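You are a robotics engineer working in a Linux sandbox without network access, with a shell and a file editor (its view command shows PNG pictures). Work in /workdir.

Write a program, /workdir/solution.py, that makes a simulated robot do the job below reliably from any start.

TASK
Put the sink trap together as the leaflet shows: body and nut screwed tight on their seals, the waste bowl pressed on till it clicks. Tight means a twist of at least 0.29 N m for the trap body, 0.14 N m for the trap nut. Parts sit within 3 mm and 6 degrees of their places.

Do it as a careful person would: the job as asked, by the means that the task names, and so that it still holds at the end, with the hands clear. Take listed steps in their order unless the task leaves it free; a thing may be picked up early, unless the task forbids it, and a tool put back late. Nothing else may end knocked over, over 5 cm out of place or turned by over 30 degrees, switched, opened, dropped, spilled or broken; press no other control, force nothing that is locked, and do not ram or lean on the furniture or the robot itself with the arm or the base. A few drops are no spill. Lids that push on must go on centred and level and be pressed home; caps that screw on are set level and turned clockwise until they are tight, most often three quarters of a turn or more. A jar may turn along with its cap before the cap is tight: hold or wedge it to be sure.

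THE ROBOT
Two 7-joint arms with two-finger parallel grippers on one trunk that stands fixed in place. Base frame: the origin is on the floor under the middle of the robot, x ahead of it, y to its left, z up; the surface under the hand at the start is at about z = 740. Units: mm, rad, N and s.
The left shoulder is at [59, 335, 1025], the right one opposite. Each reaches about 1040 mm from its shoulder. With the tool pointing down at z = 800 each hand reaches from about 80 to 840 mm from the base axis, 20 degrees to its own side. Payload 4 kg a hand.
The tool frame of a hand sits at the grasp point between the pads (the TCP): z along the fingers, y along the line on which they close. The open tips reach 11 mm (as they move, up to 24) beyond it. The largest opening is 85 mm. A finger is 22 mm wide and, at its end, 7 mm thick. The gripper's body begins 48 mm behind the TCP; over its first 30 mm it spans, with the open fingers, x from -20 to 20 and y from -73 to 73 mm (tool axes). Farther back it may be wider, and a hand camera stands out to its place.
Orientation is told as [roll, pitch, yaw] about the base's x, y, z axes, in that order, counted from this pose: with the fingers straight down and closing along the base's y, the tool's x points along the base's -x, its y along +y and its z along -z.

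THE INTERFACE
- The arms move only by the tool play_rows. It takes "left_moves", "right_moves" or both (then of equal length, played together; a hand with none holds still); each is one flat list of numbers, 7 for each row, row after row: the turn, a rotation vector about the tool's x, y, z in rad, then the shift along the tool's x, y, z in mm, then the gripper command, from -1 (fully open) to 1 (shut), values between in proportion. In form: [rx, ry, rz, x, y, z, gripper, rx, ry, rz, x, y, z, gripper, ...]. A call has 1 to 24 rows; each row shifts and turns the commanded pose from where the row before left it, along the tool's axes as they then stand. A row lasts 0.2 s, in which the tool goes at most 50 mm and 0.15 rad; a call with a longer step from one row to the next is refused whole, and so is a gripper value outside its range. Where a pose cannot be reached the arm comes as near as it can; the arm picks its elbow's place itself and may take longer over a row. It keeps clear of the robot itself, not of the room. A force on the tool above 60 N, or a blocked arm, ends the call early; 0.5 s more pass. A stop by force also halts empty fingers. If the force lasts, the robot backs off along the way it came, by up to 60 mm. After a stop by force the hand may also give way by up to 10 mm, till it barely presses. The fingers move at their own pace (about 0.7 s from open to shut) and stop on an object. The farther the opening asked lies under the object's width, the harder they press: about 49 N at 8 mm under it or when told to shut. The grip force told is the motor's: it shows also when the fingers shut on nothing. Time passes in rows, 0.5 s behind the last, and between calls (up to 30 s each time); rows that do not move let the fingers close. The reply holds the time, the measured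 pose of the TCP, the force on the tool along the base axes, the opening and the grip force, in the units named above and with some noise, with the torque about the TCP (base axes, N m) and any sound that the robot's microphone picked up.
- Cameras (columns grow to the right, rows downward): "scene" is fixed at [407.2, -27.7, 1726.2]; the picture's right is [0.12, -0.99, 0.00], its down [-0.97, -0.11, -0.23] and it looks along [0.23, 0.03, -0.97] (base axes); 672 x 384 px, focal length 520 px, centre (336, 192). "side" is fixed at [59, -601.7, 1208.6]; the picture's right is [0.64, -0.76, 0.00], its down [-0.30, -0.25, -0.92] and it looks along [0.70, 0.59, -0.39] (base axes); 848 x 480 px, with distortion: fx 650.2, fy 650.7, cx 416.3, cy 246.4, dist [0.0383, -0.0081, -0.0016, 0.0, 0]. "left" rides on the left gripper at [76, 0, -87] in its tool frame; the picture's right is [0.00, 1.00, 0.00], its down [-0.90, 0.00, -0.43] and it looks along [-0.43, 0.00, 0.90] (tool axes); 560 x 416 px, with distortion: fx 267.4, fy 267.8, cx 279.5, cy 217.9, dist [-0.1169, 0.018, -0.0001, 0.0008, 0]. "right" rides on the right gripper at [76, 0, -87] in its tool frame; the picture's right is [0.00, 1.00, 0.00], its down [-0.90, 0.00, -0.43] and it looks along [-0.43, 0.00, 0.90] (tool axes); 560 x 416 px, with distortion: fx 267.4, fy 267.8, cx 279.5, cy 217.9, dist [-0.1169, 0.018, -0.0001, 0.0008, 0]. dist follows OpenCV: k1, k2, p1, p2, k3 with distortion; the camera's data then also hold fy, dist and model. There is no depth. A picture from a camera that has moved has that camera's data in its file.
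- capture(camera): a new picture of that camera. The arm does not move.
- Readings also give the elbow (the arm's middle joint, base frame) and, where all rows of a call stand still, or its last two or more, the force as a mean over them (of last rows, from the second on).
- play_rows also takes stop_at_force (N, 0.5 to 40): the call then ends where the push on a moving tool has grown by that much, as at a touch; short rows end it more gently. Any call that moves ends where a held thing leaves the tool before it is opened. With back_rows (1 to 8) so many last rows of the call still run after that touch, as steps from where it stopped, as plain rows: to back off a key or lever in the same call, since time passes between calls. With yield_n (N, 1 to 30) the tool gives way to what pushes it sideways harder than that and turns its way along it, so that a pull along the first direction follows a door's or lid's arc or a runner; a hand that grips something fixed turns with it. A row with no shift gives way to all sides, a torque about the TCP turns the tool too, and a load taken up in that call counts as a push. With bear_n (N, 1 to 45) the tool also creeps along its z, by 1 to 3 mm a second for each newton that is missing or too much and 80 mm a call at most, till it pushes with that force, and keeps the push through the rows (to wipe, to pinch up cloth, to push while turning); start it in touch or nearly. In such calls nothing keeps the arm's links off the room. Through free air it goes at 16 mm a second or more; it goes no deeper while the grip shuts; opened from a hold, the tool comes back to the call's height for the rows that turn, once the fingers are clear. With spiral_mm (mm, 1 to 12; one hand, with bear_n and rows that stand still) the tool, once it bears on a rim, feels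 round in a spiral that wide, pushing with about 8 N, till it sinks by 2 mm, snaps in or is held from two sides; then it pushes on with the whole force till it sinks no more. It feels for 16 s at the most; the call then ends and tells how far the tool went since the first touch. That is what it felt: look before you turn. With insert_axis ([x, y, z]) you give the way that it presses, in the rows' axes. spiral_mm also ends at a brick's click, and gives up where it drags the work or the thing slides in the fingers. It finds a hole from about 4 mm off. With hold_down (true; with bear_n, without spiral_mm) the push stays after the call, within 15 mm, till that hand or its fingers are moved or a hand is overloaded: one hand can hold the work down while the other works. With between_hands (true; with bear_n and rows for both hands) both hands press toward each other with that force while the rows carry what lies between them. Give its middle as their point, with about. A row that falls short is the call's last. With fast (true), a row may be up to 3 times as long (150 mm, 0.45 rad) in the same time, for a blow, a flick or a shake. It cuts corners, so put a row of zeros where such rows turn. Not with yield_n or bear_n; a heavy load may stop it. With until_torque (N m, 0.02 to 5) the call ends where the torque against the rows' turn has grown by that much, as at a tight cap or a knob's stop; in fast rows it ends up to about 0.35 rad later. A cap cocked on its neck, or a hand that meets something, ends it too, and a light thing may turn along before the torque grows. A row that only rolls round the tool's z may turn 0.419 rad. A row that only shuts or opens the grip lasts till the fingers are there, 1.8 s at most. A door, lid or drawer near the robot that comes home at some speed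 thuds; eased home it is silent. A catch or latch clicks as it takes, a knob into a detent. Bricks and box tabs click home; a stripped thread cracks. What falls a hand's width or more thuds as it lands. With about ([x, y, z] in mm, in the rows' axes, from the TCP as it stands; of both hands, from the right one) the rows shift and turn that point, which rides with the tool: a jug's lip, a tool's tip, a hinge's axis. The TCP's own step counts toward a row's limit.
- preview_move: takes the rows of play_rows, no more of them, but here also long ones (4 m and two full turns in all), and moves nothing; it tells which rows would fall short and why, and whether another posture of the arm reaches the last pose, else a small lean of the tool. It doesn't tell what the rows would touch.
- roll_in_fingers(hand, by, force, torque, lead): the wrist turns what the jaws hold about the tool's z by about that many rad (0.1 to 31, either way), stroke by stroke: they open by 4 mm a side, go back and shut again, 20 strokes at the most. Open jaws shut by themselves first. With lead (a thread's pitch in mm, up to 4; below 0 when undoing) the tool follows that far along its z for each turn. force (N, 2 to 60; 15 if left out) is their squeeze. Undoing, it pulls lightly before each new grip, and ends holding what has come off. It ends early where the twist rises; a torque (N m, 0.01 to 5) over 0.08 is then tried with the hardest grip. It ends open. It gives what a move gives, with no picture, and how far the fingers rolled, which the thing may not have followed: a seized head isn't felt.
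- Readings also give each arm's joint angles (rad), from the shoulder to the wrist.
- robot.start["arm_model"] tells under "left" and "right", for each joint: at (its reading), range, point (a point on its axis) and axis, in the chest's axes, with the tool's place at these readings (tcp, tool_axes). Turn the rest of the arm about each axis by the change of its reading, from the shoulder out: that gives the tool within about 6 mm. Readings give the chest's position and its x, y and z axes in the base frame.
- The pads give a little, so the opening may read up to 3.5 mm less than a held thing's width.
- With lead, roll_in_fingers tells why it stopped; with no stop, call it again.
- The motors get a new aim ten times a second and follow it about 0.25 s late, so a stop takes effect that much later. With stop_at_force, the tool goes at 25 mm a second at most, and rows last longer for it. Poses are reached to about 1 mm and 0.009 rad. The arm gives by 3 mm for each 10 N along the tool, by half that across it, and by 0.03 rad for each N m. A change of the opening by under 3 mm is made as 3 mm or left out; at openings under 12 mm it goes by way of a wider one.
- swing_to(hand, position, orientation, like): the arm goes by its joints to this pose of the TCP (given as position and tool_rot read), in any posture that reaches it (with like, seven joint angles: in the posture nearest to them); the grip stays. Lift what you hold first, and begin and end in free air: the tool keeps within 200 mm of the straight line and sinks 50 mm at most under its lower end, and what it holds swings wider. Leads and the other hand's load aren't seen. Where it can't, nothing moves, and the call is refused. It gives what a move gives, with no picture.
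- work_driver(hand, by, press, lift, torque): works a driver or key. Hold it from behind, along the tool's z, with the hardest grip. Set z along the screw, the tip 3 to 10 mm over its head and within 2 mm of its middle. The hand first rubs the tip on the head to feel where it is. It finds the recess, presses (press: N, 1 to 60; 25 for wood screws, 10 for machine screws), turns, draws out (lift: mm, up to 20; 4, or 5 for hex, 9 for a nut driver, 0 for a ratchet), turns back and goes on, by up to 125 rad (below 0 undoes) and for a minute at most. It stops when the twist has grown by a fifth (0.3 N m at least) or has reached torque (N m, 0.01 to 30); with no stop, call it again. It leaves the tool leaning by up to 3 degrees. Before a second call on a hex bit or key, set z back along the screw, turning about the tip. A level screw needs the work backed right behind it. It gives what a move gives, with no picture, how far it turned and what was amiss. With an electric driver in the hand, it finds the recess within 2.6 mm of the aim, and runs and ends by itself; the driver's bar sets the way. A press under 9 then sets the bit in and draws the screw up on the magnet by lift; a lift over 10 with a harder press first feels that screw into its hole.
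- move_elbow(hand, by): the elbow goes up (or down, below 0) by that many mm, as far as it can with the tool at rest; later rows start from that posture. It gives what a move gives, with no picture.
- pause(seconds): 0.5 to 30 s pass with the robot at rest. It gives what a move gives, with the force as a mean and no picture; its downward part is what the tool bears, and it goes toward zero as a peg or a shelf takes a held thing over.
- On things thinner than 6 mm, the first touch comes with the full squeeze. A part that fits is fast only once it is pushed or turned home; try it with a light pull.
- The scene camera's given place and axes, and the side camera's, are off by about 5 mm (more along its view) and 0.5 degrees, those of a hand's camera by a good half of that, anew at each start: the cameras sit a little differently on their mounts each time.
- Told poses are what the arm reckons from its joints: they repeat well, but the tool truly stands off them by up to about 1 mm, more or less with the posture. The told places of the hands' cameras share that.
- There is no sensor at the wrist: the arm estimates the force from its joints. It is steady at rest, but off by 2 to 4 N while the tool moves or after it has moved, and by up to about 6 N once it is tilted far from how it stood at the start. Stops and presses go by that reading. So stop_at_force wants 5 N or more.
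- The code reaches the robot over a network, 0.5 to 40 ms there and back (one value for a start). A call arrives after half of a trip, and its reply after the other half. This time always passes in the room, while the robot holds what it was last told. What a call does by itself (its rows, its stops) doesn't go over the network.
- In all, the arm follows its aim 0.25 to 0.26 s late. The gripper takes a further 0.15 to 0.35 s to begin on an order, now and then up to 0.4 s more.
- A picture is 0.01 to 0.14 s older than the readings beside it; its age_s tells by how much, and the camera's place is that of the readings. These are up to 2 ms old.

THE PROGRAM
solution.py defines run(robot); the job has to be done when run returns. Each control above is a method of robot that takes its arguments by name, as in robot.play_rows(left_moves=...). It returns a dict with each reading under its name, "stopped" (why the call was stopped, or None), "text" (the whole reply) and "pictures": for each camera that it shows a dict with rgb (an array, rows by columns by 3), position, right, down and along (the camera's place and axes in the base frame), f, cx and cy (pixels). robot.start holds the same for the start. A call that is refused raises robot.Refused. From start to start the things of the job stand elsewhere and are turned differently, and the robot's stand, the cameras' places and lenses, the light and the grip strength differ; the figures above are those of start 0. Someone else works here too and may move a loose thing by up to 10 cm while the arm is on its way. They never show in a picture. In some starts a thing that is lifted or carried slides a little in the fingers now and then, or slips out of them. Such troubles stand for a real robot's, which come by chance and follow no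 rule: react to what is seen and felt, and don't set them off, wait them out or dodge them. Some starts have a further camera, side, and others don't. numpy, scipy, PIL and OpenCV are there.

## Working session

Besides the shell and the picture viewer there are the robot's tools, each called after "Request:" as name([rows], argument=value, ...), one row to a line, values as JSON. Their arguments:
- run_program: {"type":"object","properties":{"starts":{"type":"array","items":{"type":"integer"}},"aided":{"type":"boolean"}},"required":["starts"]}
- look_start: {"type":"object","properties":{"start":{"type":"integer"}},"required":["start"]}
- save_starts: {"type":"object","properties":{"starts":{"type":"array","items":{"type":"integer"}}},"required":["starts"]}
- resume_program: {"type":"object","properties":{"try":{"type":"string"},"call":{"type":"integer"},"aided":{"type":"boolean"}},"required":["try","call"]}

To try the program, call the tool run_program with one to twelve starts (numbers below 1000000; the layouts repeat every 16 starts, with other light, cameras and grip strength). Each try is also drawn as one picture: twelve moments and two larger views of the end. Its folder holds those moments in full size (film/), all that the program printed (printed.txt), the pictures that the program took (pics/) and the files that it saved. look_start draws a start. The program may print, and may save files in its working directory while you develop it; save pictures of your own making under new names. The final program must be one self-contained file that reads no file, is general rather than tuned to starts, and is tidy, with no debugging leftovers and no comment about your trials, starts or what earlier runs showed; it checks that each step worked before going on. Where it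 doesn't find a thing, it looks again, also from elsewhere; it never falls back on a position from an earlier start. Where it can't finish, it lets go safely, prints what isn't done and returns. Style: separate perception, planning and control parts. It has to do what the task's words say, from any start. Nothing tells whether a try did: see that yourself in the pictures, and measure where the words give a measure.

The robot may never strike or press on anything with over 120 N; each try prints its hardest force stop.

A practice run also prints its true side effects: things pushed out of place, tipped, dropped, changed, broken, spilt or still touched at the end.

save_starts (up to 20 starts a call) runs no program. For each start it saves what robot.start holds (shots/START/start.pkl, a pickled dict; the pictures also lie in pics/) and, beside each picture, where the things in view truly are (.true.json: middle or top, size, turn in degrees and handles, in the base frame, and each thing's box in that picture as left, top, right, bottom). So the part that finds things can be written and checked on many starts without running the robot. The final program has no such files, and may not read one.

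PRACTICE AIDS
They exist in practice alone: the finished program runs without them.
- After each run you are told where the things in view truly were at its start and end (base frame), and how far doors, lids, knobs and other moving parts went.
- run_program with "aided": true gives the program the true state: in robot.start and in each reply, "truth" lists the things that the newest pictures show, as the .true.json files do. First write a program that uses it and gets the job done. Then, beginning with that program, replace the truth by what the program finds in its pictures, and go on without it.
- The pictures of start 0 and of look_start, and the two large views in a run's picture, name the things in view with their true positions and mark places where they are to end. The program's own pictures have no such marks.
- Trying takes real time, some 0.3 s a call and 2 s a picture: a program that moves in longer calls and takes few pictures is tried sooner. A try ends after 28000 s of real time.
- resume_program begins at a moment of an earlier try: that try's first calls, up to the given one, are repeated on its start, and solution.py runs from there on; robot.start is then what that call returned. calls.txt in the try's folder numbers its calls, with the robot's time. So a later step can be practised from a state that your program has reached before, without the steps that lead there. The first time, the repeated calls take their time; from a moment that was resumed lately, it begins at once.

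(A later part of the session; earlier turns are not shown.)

```bash
cd /workdir; cat src/50_p*; cat dev/h2.py dev/hook.py dev/vt.py
```

```text
# ======================================================================================
# Planning: grasps and routes
# ======================================================================================

PARKING_SPOT = np.array([385.0, 140.0, TABLE])
TURNING_SPOT = np.array([375.0, 270.0, TABLE])
HOVER_HEIGHT = TABLE + 150.0
CARRY_HEIGHT = TRAY_RAILS + 10.0
PITCH_RANGE = (-0.7, 0.9)
YAWS = np.arange(-0.4, 5.3, 0.2)
STROKE = 4.2


class Grip(namedtuple("Grip", "width opening tips offset", defaults=[0.0])):
    """How a part is held.

    The jaws come in at the opening and shut to the width. The fingertips then stand at the height
    tips over the part's foot. A seal is taken by its wall, at an offset from its axis.
    """


GRIPS = {CUP: Grip(58.3, 84, 20.0), CUP_SEAL: Grip(5.8, 18, 0.8, offset=26.0), BODY: Grip(40.0, 58, 58.5),
         PIPE: Grip(32.0, 50, 68.0), PIPE_SEAL: Grip(7.2, 18, 1.2, offset=16.1), NUT: Grip(50.0, 68, 6.0),
         BOWL: Grip(57.6, 76, 25.0), STRAINER: Grip(58.9, 77, 9.0), STOPPER: Grip(14.0, 32, 16.0)}
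EDGEWISE_GRIPS = {CUP_SEAL: Grip(58.0, 80, -8.0), PIPE_SEAL: Grip(39.5, 62, -8.0)}

# How far off its neck's axis and how tilted a seal still goes on, and the fingertips' gap for pushing it down.
SealPush = namedtuple("SealPush", "play tilt gap")
SEAL_PUSHES = {CUP_SEAL: SealPush(4.0, 0.6, 51.0), PIPE_SEAL: SealPush(1.4, 0.26, 34.3)}
PIPE_RIM_GAP = 24.0


class Grasp:
    """A hand's way onto a placed part at an orientation R. It is square if it comes along the part's axis.

    It may be slid along the axis from the part's usual place. A seal that stands edgewise to the
    hand is taken across its whole width.
    """

    def __init__(self, placed, R, slide=0.0):
        self.placed, self.part, self.slide = placed, placed.part, slide
        sine, _, cosine = -placed.pose.axis @ R
        self.grip = (EDGEWISE_GRIPS if self.part in SEALS and cosine < 0.85 else GRIPS)[self.part]
        self.square, self.by_wall = cosine > 0.995, self.grip.offset > 0
        self.opening = self.grip.opening if self.square or self.by_wall else min(2 * self.part.radius + 22, OPEN)
        pads = placed.pose.to_world((self.grip.tips + slide + 11 * abs(sine) + 5 * cosine) * UP)
        if self.by_wall and not self.square:
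            # The fingertips' lower corners have to be at the wall.
            pads -= 7 * np.sign(sine) * unit(np.cross(placed.pose.axis, R[:, 1]))
        self.pose = Pose(pads + self.grip.offset * R[:, 1], R).advanced(5 - fingertip_reach(self.grip.width))
        lowest = placed.bottom + min(abs(self.grip.tips), 3.0)
        self.lifted = 0.0 if self.square else max(lowest - self.outline()[:, 2].min(), 0.0)
        self.pose = self.pose.raised(self.lifted)
        self.rise = max(fingertip_reach(self.opening) + 10 - self.pose.to_local(placed.skin)[:, 2].min(), 24.0)

    @property
    def approach(self):
        """The pose on the way in at which the fingertips are still clear of the part."""
        return self.pose.advanced(-self.rise)

    @property
    def gauged(self):
        """Whether its depth has to be truer than sight gives it: on a pipe seal that lies flat."""
        lies_flat = self.placed.pose.tilt < 0.1 and self.placed.bottom < TRAY_RAILS + 3
        return self.part is PIPE_SEAL and self.square and lies_flat

    def outline(self):
        """Points on the hand, both open and shut."""
        return np.concatenate([Gripper(self.pose, gap).skin for gap in (self.opening, self.grip.width)])

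    @property
    def merit(self):
        """Best are square grasps, then those from which the part can be set down most upright.

        On a seal, it also counts that the fingers stay over the tray's rim and rails.
        """
        merit = 20.0 if self.square else -20 * setting_down(self.load(self.pose))[1]
        merit += 15 * ramp(self.outline()[:, 2].min(), TRAY_RAILS - 4, TRAY_RAILS) * (self.part in SEALS)
        return merit - 5 * (np.pi - self.pose.tilt) - 0.3 * self.lifted - 0.1 * abs(self.slide)

    def holds(self, gap):
        """Whether shut jaws this far apart have the part between them, and no rim or rail along with a seal."""
        if self.by_wall and gap > self.grip.width + 1.3 and self.outline()[:, 2].min() < TRAY_RAILS:
            return False
        return abs(gap - self.grip.width) < 2.8 if self.square else 1.5 < gap < self.opening - 6

    def load(self, tool):
        """The part in a tool's frame, as the pads centre and straighten it when they shut."""
        pose = self.placed.seen_from(tool).pose
        pads = pose.to_world(pose.to_local([0, 0, 15])[2] * UP)
        straight = rotvec_of(turn_between(pose.axis, unit(pose.axis * [1, 0, 1])))
        return Placed(self.part, pose.turned(straight, pads).shifted([0, -self.grip.offset - pads[1], 0]))

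    def room(self, obstacles):
        """The least distance from the hand, on its way in, to the obstacles; zero if it cannot get in."""
        points = self.outline()
        upper = points[self.pose.to_local(points)[:, 2] < -5]
        if self.lifted > 13 or points[:, 2].min() < self.placed.bottom - 0.5 or upper[:, 2].min() < TRAY_RAILS + 1:
            return 0.0
        if not (self.square or self.by_wall) and clearance([Gripper(self.pose, self.opening)], [self.placed]) < 3:
            return 0.0
        way = (self.pose, self.approach, self.approach.raised(50), self.approach.raised(100))
        return clearance([Gripper(pose, self.opening) for pose in way], obstacles)


class RaisedWallGrasp(Grasp):
    """Upright fingers round the raised wall of a leaning seal, with their tips over the tray's rim and rails."""

    def __init__(self, placed, R, slide=0.0):
        grip, axis = GRIPS[placed.part], placed.pose.axis
        wall = placed.middle + grip.offset * unit(np.cross(axis, np.cross(R[:, 1], axis)))
        tips = max(wall[2] - 5.0, TRAY_RAILS + 0.5)
        super().__init__(Placed(placed.part, upright(*(wall - grip.offset * R[:, 1])[:2], tips - grip.tips)), R, slide)
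        self.placed, self.square = placed, False
        self.bite = wall[2] - 11 * abs(axis @ R[:, 0]) - tips

    @property
    def merit(self):
        """It is the better, the farther both corners of a fingertip reach below the wall's middle."""
        return 30 + 10 * self.bite

    def load(self, tool):
        return self.placed.seen_from(tool)


def grasp_from_above(placed, yaw):
    return Grasp(placed, pointing_down(UP, yaw).R)


def grasp_off_rim(arm, seal, trap):
    """The grasp on the raised side of a seal that is caught on the trap's rim, with the fingertips over the rim."""
    raised = heading_of(trap.pose.p - seal.middle - 30 * seal.pose.axis)
    middle = seal.middle - (1 - seal.pose.axis[2]) * GRIPS[seal.part].offset * level(raised)
    yaw = np.clip(arm.sign * arm.yaw_of(pointing_down(UP, raised - np.pi / 2)), -0.4, 5.2)
    return grasp_from_above(Placed(seal.part, upright(*middle[:2], TABLE + trap.part.height + 0.3)), arm.sign * yaw)


def yaw_along(arm, heading):
    """The handiest yaw at which the jaws close along a heading."""
    return arm.sign * ((arm.sign * (heading - np.pi / 2) + 0.5) % np.pi - 0.5)


def clearance(bodies, obstacles):
    """The least distance from hands and parts to a list of other hands and parts."""
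    centre = np.mean([body.pose.p for body in bodies], axis=0)
    points = np.concatenate([np.zeros((0, 3))] + [thing.skin for thing in obstacles])
    points = points[np.linalg.norm((points - centre)[:, :2], axis=1) < 260]
    return min(body.clearance(points) for body in bodies)


def room_at(arm, pose, obstacles):
    """The least distance from a hand at a pose, with what it carries, to the obstacles."""
    return clearance([Gripper(pose, arm.gap)] + ([arm.load.carried_by(pose)] if arm.load else []), obstacles)


def lifted_clear(arm, pose, obstacles, margin):
    """A hand's pose, raised as far as it takes to keep a margin from the obstacles."""
    while room_at(arm, pose, obstacles) < margin and pose.p[2] < TABLE + 300:
        pose = pose.raised(10.0)
    return pose


def square_grasps(arm, placed, failed=()):
    """The grasps along the axis of a part that stands about upright.

    The pipe seal has to reach round the pipe before the finger inside it meets the rim, yet escapes
    from jaws that shut above its middle. A seal is taken a little lower for each grasp on it that has failed.
    """
    if placed.pose.tilt > 0.64:
        return []
    lean, slide = turn_between(UP, placed.pose.axis), 0.0
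    if placed.part in SEALS and placed.pose.tilt < 0.1:
        misses = sum(grasp.part is placed.part for grasp in failed)
        slide = max(0.4 * (placed.part is PIPE_SEAL) - 0.5 * misses, -0.6)
    return [Grasp(placed, lean @ pointing_down(UP, arm.sign * yaw).R, slide) for yaw in YAWS]


def raised_wall_grasps(arm, placed):
    """The grasps from straight above on the high side of a seal that leans a little."""
    if placed.part not in SEALS or not 0.1 < placed.pose.tilt < 0.45:
        return []
    turns = [pointing_down(UP, arm.sign * yaw).R for yaw in YAWS]
    grasps = [RaisedWallGrasp(placed, R) for R in turns if R[:, 1] @ placed.pose.axis < -0.6 * placed.pose.tilt]
    return [grasp for grasp in grasps if grasp.bite > 0.5]


def slanting_grasps(placed):
    """The other grasps from above whose jaws close about level and across a part's axis."""
    part, axis, turns = placed.part, placed.pose.axis, []
    if placed.pose.tilt > 2.5:
        turns += [turn_between(UP, -axis) @ pointing_down(UP, k * np.pi / 8).R for k in range(16)]
    for lean in (0.0, 0.16, 0.3, 0.5, 0.69, 0.89):
        for k in range(16 if lean else 1):
            z = np.sin(lean) * level(heading_of(axis) + k * np.pi / 8) - np.cos(lean) * UP
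            y = np.cross(z, axis)
            if np.linalg.norm(y) > 0.15 and abs(unit(y)[2]) < 0.35:
                turns += [np.column_stack([np.cross(side, z), side, z]) for side in (unit(y), -unit(y))]
    slides = [slide for slide in (0, 4, -18, -36, -54) if slide == 0 or 4 < GRIPS[part].tips + 11 + slide < part.height]
    return [Grasp(placed, R, slide) for R in turns for slide in slides]


def setting_down(load):
    """The tool's pitch at which a held part is set down, and the part's tilt then.

    It is stood upright if the wrist pitches that far, else laid on its side, else left upside down.
    """
    lean = np.arctan2(load.pose.axis[0], -load.pose.axis[2])
    for tilt, slack in ((0.0, STEADY_TILT[load.part]), (SIDE_TILT[load.part], 0.3), (np.pi, np.pi)):
        pitch = float(np.clip(lean - np.sign(lean) * tilt, *PITCH_RANGE))
        if abs(abs(lean - pitch) - tilt) <= slack:
            return pitch, abs(lean - pitch)


def plan_grasps(arm, grasps, obstacles, failed=()):
    """Those of the grasps that are in reach and leave room round the hand, best first.

    Ways that have failed at this place come last.
    """
    ranked = []
    for grasp in grasps:
        yaw = arm.sign * arm.yaw_of(grasp.pose)
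        in_reach = all(arm.reaches(pose) for pose in (grasp.pose, grasp.approach, grasp.pose.raised(20)))
        room = grasp.room(obstacles) if in_reach and -0.5 < yaw < 5.3 else 0.0
        if room > 1.5:
            merit = grasp.merit + min(room, 12.0) - 1.5 * abs(yaw)
            merit -= sum(30 * ramp(angle_between(grasp.pose.R, other.pose.R), 1.5, 0.0) for other in failed
                         if np.linalg.norm(other.placed.middle - grasp.placed.middle) < 15)
            ranked.append((merit, grasp))
    return [grasp for _, grasp in sorted(ranked, key=lambda pair: -pair[0])]


def plan_room_for(placed):
    """Where the trap is slid to, away from a part that lies against it."""
    spots = [WORK_SPOT + 85 * level(heading) for heading in np.radians([90, 135, 180, 225, 270])]
    return max(spots, key=lambda spot: np.linalg.norm(spot - placed.middle))


def plan_set_down(arm, things):
    """The tool pose that sets the held part on a free spot of the table, as upright as may be."""
    if arm.grasp.square:
        spot, tool = PARKING_SPOT, tool_for(arm.load, UP, pointing_down(UP))
    else:
        spot, tool = TURNING_SPOT, pointing_down(UP, arm.sign * np.pi / 2, setting_down(arm.load)[0])
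    spots = [(spot + [0, step, 0]) * [1, arm.sign, 1] for step in (0, 70, 140)]
    spot = max(spots, key=lambda spot: min([100] + [np.linalg.norm((it.middle - spot)[:2]) for it in things]))
    held = arm.load.carried_by(tool)
    return tool.shifted(held.resting_on(spot).pose.p - held.pose.p)


def plan_detour(arm, goal):
    """Upright poses by which a slanted hand has to go if the direct way to a goal would fold its arm."""
    way = [arm.between(arm.aim, goal, share) for share in np.linspace(0, 1, 12)]
    stretches = [arm.stretch(pose) for pose in way]
    if min(stretches) >= min(WRIST_RANGE[0], stretches[0], stretches[-1]) - 10:
        return []
    return [pointing_down(pose.p, arm.yaw_of(pose)) for pose in (arm.aim, goal)]


def plan_route(arm, goal, lowest, obstacles, margin=10.0):
    """Poses that lead to a goal, no higher than the things on the way make necessary.

    The way is a staircase over the straight line, starting at the height lowest; it ends with
    a step down where the goal lies lower.
    """
    start = arm.aim
    yaw, rest = arm.turning(start, goal)
    count = 2 + int(np.linalg.norm((goal.p - start.p)[:2]) / 15 + (abs(yaw) + np.linalg.norm(rest)) / 0.3)

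    def room(pose):
        return room_at(arm, pose, obstacles)

    def on_line(share, z):
        return arm.between(start, goal, share).at_height(z)

    height, margin = max(lowest, start.p[2]), min(margin, room(goal) - 1)
    height += next((rise for rise in range(0, 90, 5) if room(on_line(0, height + rise)) >= margin), 0)
    margin = min(margin, room(on_line(0, height)))
    shares, corners = np.linspace(0, 1, count), [on_line(0, height)]
    for before, share in zip(shares, shares[1:]):
        if room(on_line(share, height)) >= margin:
            continue
        if goal.p[2] > height and np.linalg.norm((on_line(share, 0).p - goal.p)[:2]) < 130:
            needed = goal.p[2]
        else:
            needed = height
        ahead = shares[(shares >= share) & (shares <= share + 6 / count)]
        while min(room(on_line(s, needed)) for s in ahead) < margin and needed < TABLE + 330:
            needed += 15.0
        corners += [on_line(before, height), on_line(before, needed)]
        height = needed
    corners += [on_line(1, height), goal]
    previous = [start, *corners]
    return [b for a, b in zip(previous, corners)
            if np.linalg.norm(a.p - b.p) > 1.0 or angle_between(a.R, b.R) > 0.02] or [goal]


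def tool_for(load, foot, tool):
    """The tool pose, near a given one, that brings a held part's foot to a point with the part upright."""
    R = turn_between(tool.R @ load.pose.axis, UP) @ tool.R
    return Pose(foot - R @ load.pose.p, R)


def plan_over_trap(arm, trap, height):
    """The tool pose that holds the load upright at a height over the trap, with the fingers clear of its top."""
    top = trap.pose.raised(trap.part.height).p
    goal = tool_for(arm.load, top + height * UP, pointing_down(top))
    return goal.raised(max(top[2] + 2.0 - Gripper(goal, arm.gap).skin[:, 2].min(), 0.0))


def home_pose(arm, yaw=0.0):
    return pointing_down([460, 250 * arm.sign, 1000], yaw)


def aside_pose(arm):
    """Where a hand waits while the other one works in the middle or on its side."""
    return pointing_down([430, 400 * arm.sign, 1000])


def far_watch_pose(arm):
    return pointing_sideways([420, 240 * arm.sign, 980], -arm.sign * np.pi / 2, 0.3)


def watch_pose(arm, trap):
    """Where a hand stands to see the trap from its own side."""
    height = max(90.0, trap.part.height - 50)
    return pointing_sideways(trap.pose.p + [0, 115 * arm.sign, height], -arm.sign * np.pi / 2, 0.15)


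def cup_vice_pose(arm, trap):
    return pointing_sideways(trap.pose.p + 24.5 * UP, -arm.sign * np.pi / 2, np.radians(27)).advanced(-5)


def level_vice_pose(arm, trap, height):
    return pointing_sideways(trap.pose.p + height * UP, -arm.sign * np.pi / 2, 0.05).advanced(-8)
exec(open('/workdir/dev/vt.py').read())
from multiprocessing import Pool
def one(run):
    try: F = loadfits(run)
    except Exception: return []
    out = []
    for side, nfit in (('r', 1), ('r', 4), ('l', 5)):
        c = [(t, S) for n, t, S in F if n in ('find_trap_and_load', 'find_trap_and_rider') and len(t) > 1 and t[1].endswith(side) and len(S[0].placed.part.pieces) == len(assembly(tuple(PARTS[:nfit])).pieces)]
        if not c: continue
        t, S = c[-1 if nfit == 1 else 0]
        try: v = loadv(f'{run}/v{t[1]}.pkl')
        except Exception: continue
        tc = v.truth.get('trap cup')
        if not tc or v.slack != 1.0: continue
        trap = Placed(S[0].placed.part, Pose([*tc['centre'][:2], TABLE], S[0].placed.pose.R))
        rough = best_of([v], [trap], grid([8, 0, 0], [0, 8, 0], [0, 0, 8], step=1.0), [S[1].placed])
        v.slack = 0.01
        s = measure([v], rough, [S[1].placed], lift=4.0)
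        out.append((os.path.basename(run), side, nfit, t[1], s.placed.pose.p - trap.pose.p, s.score, S[0].score))
    return out
runs = sorted(r for r in glob.glob('/workdir/runs/*') if os.path.exists(r + '/fits.pkl') and int(os.path.basename(r)[:3]) >= 30)
with Pool(2) as p:
    for o in p.map(one, runs):
        if o: print(o[0][0].ljust(14), ' | '.join(f'{s}{n} {d.round(1)} {sc:.2f}/{s0:.2f}' for _, s, n, t, d, sc, s0 in o))


# ------------------------------------------------------------------ development only
import pickle, time, traceback
np.set_printoptions(suppress=True, linewidth=220, precision=1)
class DEV:
    truth = {}; n = 0; job = None; rig = None; fresh = set(); start_at = None; state = None; stop_after = STOP_AFTER; pics = 0; depth = 0
def log(*a): open('log.txt', 'a').write(' '.join(map(str, a)) + '\n')
_print = print
def print(*a, **k): _print(*a, **k); log(_t() if DEV.rig else '', '>>>', *a)
def _t(): return f"[{DEV.n:3d} {DEV.rig.readings['t']:6.1f}]"
_call = Rig.call
def call(self, control, **kw):
    DEV.rig = self; DEV.n += 1
    reply = _call(self, control, **kw)
    for t in reply.get('truth') or []: DEV.truth[t['name']] = t
    extra = ' | '.join(l for l in reply.get('text', '').split('\n') if l and not l.startswith(('t:', 'left_', 'right_', 'chest', 'stopped', 'left joints', 'right joints', 'truth', 'picture')))
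    if control == 'preview_move':
        if 'fall short' in reply['text']: log(_t(), '   preview', reply['text'][:150].replace('\n', ' '))
    elif control != 'capture':
        h = kw.get('hand') or ('left' if 'left_moves' in kw else 'right')
        opts = {k: v for k, v in kw.items() if not k.endswith('moves') and k not in ('hand', 'position', 'orientation', 'like')}
        line = f"{_t()} {control[:4]} {h[0]} n{len(kw.get(h + '_moves', [])) // 7} {opts or ''} {reply[h + '_position']} {reply[h + '_tool_rot']} F{reply[h + '_wrist_force']} T{reply[h + '_wrist_torque'][2]} g{reply[h + '_finger_gap']} {(reply['stopped'] or '')[:110]} {extra[:160]}"
        open('moves.txt', 'a').write(line + ' j' + str(reply[h + '_joint angles']) + '\n')
        if 'heard' in extra or (reply['stopped'] and 'as much as was asked' not in reply['stopped']): log('   !', line)
    return reply
Rig.call = call
_look = Arm.look
def look(self, slack=0.1):
    v = _look(self, slack); DEV.pics += 1; v.tag = f'{DEV.n:03d}{self.side[0]}'
    pickle.dump(dict(rgb=cv2.imencode('.png', np.clip(v.raw, 0, 255).astype(np.uint8))[1], camera=(v.camera.p, v.camera.R), hands=[(g.pose.p, g.pose.R, g.gap) for g in v.hands], slack=v.slack, focal=v.focal, centre=v.centre, dist=v.distortion, truth=dict(DEV.truth)), open(f'v{v.tag}.pkl', 'wb'))
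    return v
Arm.look = look
_vinit = View.__init__
def vinit(self, picture, *a, **k): _vinit(self, picture, *a, **k); self.raw = picture['rgb']
View.__init__ = vinit
def _err(pl):
    name = pl.part.name if pl.part.name != 'trap' else 'trap cup'
    t = DEV.truth.get(name)
    if not t: return ''
    c = np.array(t['centre'], float); mid = pl.middle if pl.part.name != 'trap' else pl.pose.p + [0, 0, 27]
    if name == 'trap body': mid = pl.pose.to_world([13.5, 0, 37])
    return f"err{mid - c} tt{t['tilt']}"
def _show(s): return f"{s.placed.part.name.split()[-1]} {s.score:.2f} {s.placed.pose.p} tilt{np.degrees(s.placed.pose.tilt):.1f}" + (f" sp{np.degrees(heading_of(s.placed.pose.R[:, 0])):.0f}" if s.placed.part.has_spout else '') + ' ' + _err(s.placed)
def _pl(p): return (p.part.name if p.part.name != 'trap' else [q.name for q in DEV.job.bench.fitted], p.pose.p, p.pose.R)
def _enc(x):
    if isinstance(x, Placed): return ('Placed', *_pl(x))
    if isinstance(x, Pose): return ('Pose', x.p, x.R)
    if isinstance(x, Part): return ('Part', x.name)
    if isinstance(x, (list, tuple)): return [_enc(q) for q in x]
    return x
def _wrap(name):
    f = globals()[name]
    def g(views, *a, **k):
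        t0 = time.time(); DEV.depth += 1
        try: r = f(views, *a, **k)
        finally: DEV.depth -= 1
        if DEV.depth: return r
        S = [r] if isinstance(r, Sighting) else list(r)
        if name == 'search': S = S[:2]
        tags = [getattr(v, 'tag', '?') for v in views]
        log(f"{_t()}   {name[-9:]} {','.join(tags)} {time.time() - t0:.1f}s: " + ' || '.join(_show(s) for s in S))
        pickle.dump((name, tags, [(_pl(s.placed), s.score) for s in S]), open('fits.pkl', 'ab'))
        pickle.dump((name, tags, _enc(a), {q: _enc(w) for q, w in k.items()}), open('args.pkl', 'ab'))
        return r
    globals()[name] = g
for _n in WRAPPED: _wrap(_n)
_cal = calibrate
def calibrate(views, cup):
    r = _cal(views, cup); log(_t(), '  calibrate', r[0][:3].round(2).tolist(), np.degrees(r[0][3:]).round(2).tolist(), round(r[1], 2)); return r
_jinit = Job.__init__
def jinit(self, robot):
    _jinit(self, robot); DEV.job = self; DEV.rig = self.rig
    for t in robot.start.get('truth') or []: DEV.truth[t['name']] = t
    if STATES:
        _, DEV.start_at, DEV.state = min(STATES, key=lambda s: abs(s[0] - robot.start['t']))
        if DEV.stop_after == 'same': DEV.stop_after = DEV.start_at
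        st = pickle.loads(DEV.state); by = {p.name: p for p in PARTS}
        self.bench.loose = {by[n]: Placed(by[n], Pose(*q)) for n, q in st['loose'].items()}; self.bench.fitted = tuple(by[n] for n in st['fitted']); self.bench.base = Pose(*st['base'])
        for a, m in zip(self.rig.arms, st['mount']): a.mounting = m
        self.vice = {None: None, 'left': self.left, 'right': self.right}[st['vice']]; DEV.n = st['n']
        self.bench.mislaid = {by[n]: q for n, q in st.get('mislaid', {}).items()}
        for k, v in st.get('extra', {}).items(): setattr(self, k, v)
Job.__init__ = jinit
_steps = Job.steps
def steps(self):
    out = []
    for s in _steps(self):
        def f(s=s):
            b = self.bench
            if not (DEV.state and not DEV.fresh): self.rig.call('pause', seconds=0.5)
            DEV.fresh.add(1)
            pickle.dump(dict(loose={p.name: (q.pose.p, q.pose.R) for p, q in b.loose.items()}, mislaid={p.name: q for p, q in b.mislaid.items()}, fitted=[p.name for p in b.fitted], base=(b.base.p, b.base.R), mount=[a.mounting for a in self.rig.arms], vice=self.vice and self.vice.side, n=DEV.n), open(f'state_{s.__name__}_{DEV.n}.pkl', 'wb'))
            log(f'{_t()} ===== {s.__name__}')
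            try: s()
            except Trouble as t: log(_t(), 'TROUBLE', t); raise
            if s.__name__ == DEV.stop_after: raise SystemExit
        f.__name__ = s.__name__; f.__doc__ = s.__doc__; out.append(f)
    names = [f.__name__ for f in out]
    return out[names.index(DEV.start_at):] if DEV.start_at else out
Job.steps = steps
_run = run
def run(robot):
    t0 = time.time()
    try: _run(robot)
    except SystemExit: pass
    except Exception: print(''.join(traceback.format_exc().splitlines(True)[-7:]))
    log('real', round(time.time() - t0), 'cpu', round(time.process_time()), 'pics', DEV.pics)
    for n in [p.name for p in PARTS]:
        t = DEV.truth.get(n)
        if t: log('  T', n, t['centre'], t['foot_top_z'], 'tilt', t['tilt'])
import sys, glob, pickle, json, time, os
src = ''.join(open(f).read() for f in sorted(glob.glob('/workdir/src/[0-9]*.py')))
exec(compile(src, 'sol', 'exec'))
np.set_printoptions(suppress=True, linewidth=200, precision=2)
BY = {p.name: p for p in PARTS}
def load013(f):
    d = pickle.load(open(f, 'rb'))
    v = View(d['pic'], [Gripper(Pose(d['p'], d['R']), d['gap'])]); v.raw = d['pic']['rgb']
    return v, d['truth']
def rep_hands(rep):
    return [Gripper(Pose(rep[h + '_position'], Rotation.from_euler('xyz', rep[h + '_tool_rot']).as_matrix() @ FINGERS_DOWN), rep[h + '_finger_gap']) for h in ('left', 'right')]
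def truth_pose(t):
    c = np.array(t['centre'], float); yaw = np.radians(t['yaw']); part = BY[t['name']]
    z = t['foot_top_z'][0]
    if part is BODY: c -= 13.5 * level(yaw)
    return Placed(part, upright(c[0], c[1], z, yaw))
def draw(view, placeds, others=(), box=None, s=3, hands=False):
    im = np.clip(getattr(view, 'raw', view.rgb), 0, 255).astype(np.uint8)
    if box is None:
        uv = np.concatenate([view.project(p.skin) for p in placeds]); c = (uv.min(0) + uv.max(0)) / 2; r = (uv.max(0) - uv.min(0)).max() / 2 + 15
        box = (c[0] - r, c[1] - r, 2 * r, 2 * r); s = s / (2 * r) if s > 20 else s
    x0, y0, w, h = box
    M = np.array([[s, 0, -x0 * s], [0, s, -y0 * s]], float)
    im = cv2.warpAffine(im, M, (int(round(w * s)), int(round(h * s))), flags=cv2.INTER_CUBIC)
    for p in placeds:
        e = view.edges(p, [o for o in [*others, *placeds] if o is not p])
        if not len(e.local): continue
        uv = view.project(p.pose.to_world(e.local))
        off, cert = view.find_edges(p.part.tone, uv, e.normals, 2)
        for q, o, c, wt in zip(uv, off, cert, e.weights):
            q = (q - [x0, y0]) * s
            col = (0, 255, 0) if c * np.exp(-(o / 1.2) ** 2) > 0.4 else (255, 0, 255)
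            cv2.circle(im, (int(q[0] * 16), int(q[1] * 16)), 20 if wt > 0.45 else 12, col, -1, cv2.LINE_AA, 4)
    if hands:
        for g in view.hands:
            for lo, hi in g.boxes(False):
                for a in range(3):
                    for i in (0, 1):
                        for j in (0, 1):
                            P = np.zeros((12, 3)); P[:, a] = np.linspace(lo[a], hi[a], 12); P[:, (a + 1) % 3] = (lo, hi)[i][(a + 1) % 3]; P[:, (a + 2) % 3] = (lo, hi)[j][(a + 2) % 3]
                            P = g.pose.to_world(P); P = P[view.camera.to_local(P)[:, 2] > 15]
                            if len(P) > 1: cv2.polylines(im, [((view.project(P) - [x0, y0]) * s).astype(np.int32)], False, (0, 255, 255), 1)
    return im
def mosaic(ims, cols, out='/workdir/view/a.png'):
    w = max(i.shape[1] for i in ims); h = max(i.shape[0] for i in ims)
    W = np.zeros((h * ((len(ims) + cols - 1) // cols), w * cols, 3), np.uint8)
    for k, i in enumerate(ims): W[(k // cols) * h:(k // cols) * h + i.shape[0], (k % cols) * w:(k % cols) * w + i.shape[1]] = i
    cv2.imwrite(out, W[:, :, ::-1])
def label(im, text):
    cv2.putText(im, text, (3, 14), 0, 0.45, (0, 0, 0), 3, cv2.LINE_AA); cv2.putText(im, text, (3, 14), 0, 0.45, (255, 255, 0), 1, cv2.LINE_AA); return im
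def loadv(f):
    d = pickle.load(open(f, 'rb'))
    rgb = cv2.imdecode(d['rgb'], cv2.IMREAD_UNCHANGED); p, R = d['camera']
    pic = dict(position=p, right=R[:, 0], down=R[:, 1], along=R[:, 2], f=d['focal'][0], fy=d['focal'][1], cx=d['centre'][0], cy=d['centre'][1], dist=d['dist'], rgb=rgb)
    v = View(pic, [Gripper(Pose(a, b), g) for a, b, g in d['hands']], d['slack']); v.raw = rgb; v.truth = d['truth']; v.tag = os.path.basename(f)[1:-4]
    return v
def loadfits(run):
    out = []; f = open(f'{run}/fits.pkl', 'rb')
    while True:
        try: name, tags, S = pickle.load(f)
        except EOFError: return out
        out.append((name, tags, [Sighting(Placed(BY[n] if isinstance(n, str) else assembly(tuple(BY[q] for q in n)), Pose(p, R)), s) for (n, p, R), s in S]))
def _dec(x):
    if isinstance(x, tuple) and x[0] == 'Placed': return Placed(BY[x[1]] if isinstance(x[1], str) else assembly(tuple(BY[q] for q in x[1])), Pose(x[2], x[3]))
    if isinstance(x, tuple) and x[0] == 'Pose': return Pose(x[1], x[2])
    if isinstance(x, tuple) and x[0] == 'Part': return BY[x[1]]
    if isinstance(x, list): return [_dec(q) for q in x]
    return x
def loadargs(run):
    out = []; f = open(f'{run}/args.pkl', 'rb')
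    while True:
        try: name, tags, a, k = pickle.load(f)
        except EOFError: return out
        out.append((name, tags, _dec(a), {q: _dec(w) for q, w in k.items()}))
def terr(pl, truth):
    name = pl.part.name if pl.part.name != 'trap' else 'trap cup'
    t = truth.get(name)
    if not t: return np.full(3, np.nan), np.nan
    c = np.array(t['centre'], float); mid = pl.middle if pl.part.name != 'trap' else pl.pose.p + [0, 0, 27]
    if name == 'trap body': mid = pl.pose.to_world([13.5, 0, 37])
    return mid - c, t['tilt']
```

```bash
cd /workdir; ls runs | tail -30 | tr '\n' ' '; echo; grep -n "calibrate\|=====\|TROUBLE" runs/096_start8/log.txt | head -40; cat dev/h3.py
```

```text
088_start131 088_start132 088_start133 088_start134 088_start135 090_start110 091_start110 092_start136 092_start137 092_start138 092_start139 092_start140 092_start141 092_start142 092_start143 092_start144 092_start145 092_start146 092_start147 093_start2 094_start2 094_start4 094_start9 095_start2 096_start1 096_start10 096_start12 096_start3 096_start6 096_start8 
1:[  1    1.0] ===== get_ready
11:[ 10   22.8] ===== set_out_cup
16:[ 26   45.8] TROUBLE the trap cup was let go
18:[ 32   52.6] ===== set_out_cup
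22:[ 48   91.2]   calibrate [-2.21, 3.24, 2.54] [-0.22, 0.13, 0.09] 0.75
24:[ 60  124.0]   calibrate [3.4, 4.87, -5.3] [0.07, -0.07, 0.01] 0.73
25:[ 61  125.9] ===== fit_cup_seal
35:[107  182.2] ===== fit_body
51:[209  331.8] ===== tighten_body
54:[243  374.6] ===== turn_spout_away
57:[262  401.8] ===== fit_pipe
65:[294  436.3] TROUBLE the dip pipe is not in its place
67:[297  439.4] ===== fit_pipe
72:[322  465.4] TROUBLE the dip pipe is not in its place
74:[325  468.6] ===== fit_pipe
80:[353  496.9] TROUBLE the dip pipe is not in its place
82:[356  500.0] ===== fit_pipe
88:[384  529.5] ===== fit_pipe_seal
93:[403  554.8] TROUBLE the pipe seal was let go
95:[407  559.5] ===== fit_pipe_seal
114:[483  680.7] TROUBLE the pipe seal does not sit on the trap as it should
116:[486  684.0] ===== fit_pipe_seal
122:[532  761.6] TROUBLE the jaws did not shut on the pipe seal as they should
124:[536  767.0] ===== fit_pipe_seal
134:[582  826.0] TROUBLE the pipe seal does not go down to its seat
136:[585  829.5] ===== fit_pipe_seal
156:[739 1050.8] TROUBLE the pipe seal does not go down to its seat
158:[742 1053.6] ===== fit_pipe_seal
168:[808 1148.2] TROUBLE the pipe seal does not go down to its seat
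170:[811 1151.0] ===== fit_pipe_seal
179:[888 1254.7] TROUBLE the pipe seal does not go down to its seat
181:[891 1257.5] ===== fit_pipe_seal
192:[961 1355.8] TROUBLE the pipe seal does not go down to its seat
exec(open('/workdir/dev/vt.py').read())
run = '/workdir/runs/096_start8'
ims = []
for tags in (('053r', '055r', '057r', '059r'), ('041l', '043l', '045l', '047l')):
    V = [loadv(f'{run}/v{t}.pkl') for t in tags]
    tc = V[-1].truth['trap cup']; cup = Placed(CUP, upright(*tc['centre'][:2], TABLE)); print('truth', tc['centre'])
    shifts = grid([14, 0, 0], [0, 14, 0], [0, 0, 12], step=1.2)
    for v in V:
        s = measure([v], best_of([v], [cup], shifts)); d = s.placed.pose.p - cup.pose.p
        g = v.hands[1 if v.tag.endswith('r') else 0]
        print(v.tag, 'apparent', d, 'in camera axes', -d @ v.camera.R, 'in tool axes', -d @ g.pose.R, round(s.score, 2))
    M, sc = calibrate(V, cup); print('mount', M[:3], np.degrees(M[3:]), sc)
    for v in V:
        w = v.remounted(M); w.slack = 0.01; s = measure([w], cup); print('  after', v.tag, s.placed.pose.p - cup.pose.p, round(s.score, 2))
        ims.append(label(draw(w, [s.placed], s=390), v.tag))
mosaic(ims, 4, '/workdir/dev/out.png')
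```

```bash
cd /workdir; grep -h calibrate runs/0[4-9]*/log.txt | awk '{$1="";$2="";print}' | sort -u | head -120 | cut -c1-90 | awk 'NR%2==0'; cat dev/build.py dev/ed.py dev/q.sh
```

```text
  104.4] calibrate [2.18, 2.11, -3.55] [-0.02, -0.04, -0.07] 0.67
  105.2] calibrate [1.5, -0.26, -3.31] [0.03, 0.09, 0.04] 0.74
  107.2] calibrate [0.31, 1.58, -2.21] [-0.13, 0.01, -0.01] 0.7
  107.6] calibrate [-1.22, 1.04, 1.47] [-0.13, -0.01, 0.02] 0.67
  108.1] calibrate [-3.73, 1.35, -3.52] [-0.18, 0.17, 0.03] 0.64
  108.4] calibrate [0.31, 0.8, -11.52] [-0.09, 0.09, 0.04] 0.68
  108.5] calibrate [-4.52, 2.94, -2.01] [-0.09, 0.05, -0.01] 0.68
  108.8] calibrate [2.43, -2.24, 10.03] [0.11, 0.13, 0.08] 0.68
  109.2] calibrate [-1.49, -0.37, -3.93] [-0.1, 0.11, 0.07] 0.71
  110.2] calibrate [2.33, 1.13, -1.51] [0.22, 0.03, 0.04] 0.72
  111.2] calibrate [-0.65, 1.28, -0.34] [0.01, 0.02, 0.01] 0.02
  112.3] calibrate [-0.46, 2.33, -4.35] [0.07, -0.03, -0.04] 0.75
  113.8] calibrate [1.77, -0.34, -0.52] [-0.16, 0.12, 0.06] 0.72
  114.4] calibrate [-0.53, -1.02, 1.77] [0.09, 0.07, -0.0] 0.75
  116.1] calibrate [2.52, 0.06, 2.04] [0.02, 0.04, 0.06] 0.74
  116.8] calibrate [-0.26, 1.62, -0.17] [0.13, -0.04, -0.04] 0.75
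  122.0] calibrate [2.41, 2.92, -5.83] [-0.03, 0.08, 0.03] 0.69
  123.8] calibrate [-1.82, -1.12, -1.44] [-0.16, 0.15, 0.05] 0.64
  124.8] calibrate [2.51, -1.95, -6.2] [-0.36, -0.0, -0.07] 0.68
  130.7] calibrate [2.46, -1.67, -6.01] [-0.37, 0.01, -0.01] 0.68
  145.1] calibrate [0.12, -0.42, -1.72] [-0.22, 0.09, 0.01] 0.71
  147.6] calibrate [2.15, -1.66, -2.51] [-0.12, 0.1, 0.07] 0.72
  149.4] calibrate [-0.5, 0.14, -0.07] [-0.05, -0.01, -0.04] 0.77
  150.0] calibrate [-1.58, 1.41, 0.29] [-0.1, 0.11, 0.05] 0.74
  155.4] calibrate [-2.82, 0.73, -2.07] [-0.05, 0.0, -0.03] 0.7
  158.8] calibrate [0.67, -4.28, -0.96] [-0.06, -0.04, -0.03] 0.7
  160.6] calibrate [-0.27, -3.67, -2.88] [-0.05, 0.09, 0.04] 0.72
  172.7] calibrate [-0.57, 1.98, -1.03] [-0.0, 0.06, 0.02] 0.74
  179.5] calibrate [-0.68, -2.19, -4.42] [-0.28, -0.04, -0.02] 0.73
  212.7] calibrate [-1.55, 2.23, 0.59] [-0.18, 0.11, 0.05] 0.73
  68.7] calibrate [3.38, 4.45, -4.97] [0.06, -0.06, -0.03] 0.74
  69.6] calibrate [-0.41, 2.62, -0.3] [-0.03, -0.16, -0.1] 0.67
  71.8] calibrate [-1.38, -0.7, 2.01] [-0.03, 0.0, 0.0] 0.73
  74.0] calibrate [-2.39, 0.47, -0.74] [0.03, 0.06, 0.01] 0.71
  74.4] calibrate [-1.21, 1.91, 4.51] [-0.01, 0.17, 0.09] 0.74
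  74.8] calibrate [-2.51, 1.54, -3.12] [0.08, -0.05, -0.02] 0.69
  74.9] calibrate [-1.95, 1.46, -4.05] [0.05, 0.06, 0.02] 0.68
  75.3] calibrate [-0.95, 1.45, 3.09] [-0.09, -0.09, -0.07] 0.74
  75.6] calibrate [0.99, -0.94, -1.99] [0.08, 0.05, 0.06] 0.71
  75.8] calibrate [1.98, 5.03, -2.19] [0.0, 0.08, 0.05] 0.73
  76.6] calibrate [0.39, 0.58, -3.23] [-0.03, 0.03, 0.02] 0.72
  77.7] calibrate [-2.31, 2.22, -0.94] [-0.03, -0.11, -0.05] 0.74
  81.1] calibrate [0.4, -0.65, 1.56] [-0.01, 0.12, 0.07] 0.73
  86.2] calibrate [-0.87, -2.31, -8.42] [-0.13, -0.16, -0.08] 0.69
  91.2] calibrate [-2.21, 3.24, 2.54] [-0.22, 0.13, 0.09] 0.75
  94.6] calibrate [-0.04, 2.19, -2.64] [0.0, 0.01, -0.01] 0.69
  96.0] calibrate [-2.62, 3.22, 2.56] [-0.22, 0.18, 0.08] 0.74
  calibrate [-1.67, -0.37, -4.12] [-0.17, -0.01, 0.0] 0.68
"""build.py [final] | [dev [state files] [stop=step|same|next] [extra.py]]"""
import sys, glob, os, re
src = ''.join(open(f).read() for f in sorted(glob.glob('/workdir/src/[0-9]*.py')))
args = sys.argv[1:]
if args and args[0] == 'dev':
    stop = next((a[5:] for a in args if a.startswith('stop=')), None); states = []
    for a in args:
        if a.endswith('.pkl'):
            step, n = re.match(r'state_(.*)_(\d+)\.pkl', os.path.basename(a)).groups()
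            t = next(float(l[1:].split(']')[0].split()[1]) for l in open(os.path.dirname(a) + '/log.txt') if '=====' in l and int(l[1:].split()[0]) == int(n))
            states.append((t, step, open(a, 'rb').read()))
    wrapped = [n for n in re.findall(r'^def (find_\w+|search)\(views', src, re.M)]
    src += f"\nSTOP_AFTER = {stop!r}; STATES = {states!r}; WRAPPED = {wrapped!r}\n" + open('/workdir/dev/hook.py').read()
    for a in args:
        if a.endswith('.py'): src += open(a).read()
open('/workdir/solution.py', 'w').write(src)
compile(src, 'solution.py', 'exec')
def sub(f, a, b, n=1):
    f = '/workdir/src/' + [x for x in __import__('os').listdir('/workdir/src') if x.startswith(str(f))][0] if isinstance(f, int) else f
    s = open(f).read(); assert s.count(a) >= 1, (f, a); assert n == 0 or s.count(a) == n, (s.count(a), a); open(f, 'w').write(s.replace(a, b))
#!/bin/bash
# q.sh n : the experiment lines of the last n runs
cd /workdir; for r in $(ls runs | tail -$1); do echo "== $r"; grep -E "^(@|PARAM|no queue)|TROUBLE|>>>|INJECT" runs/$r/log.txt | cut -c1-200; done
```

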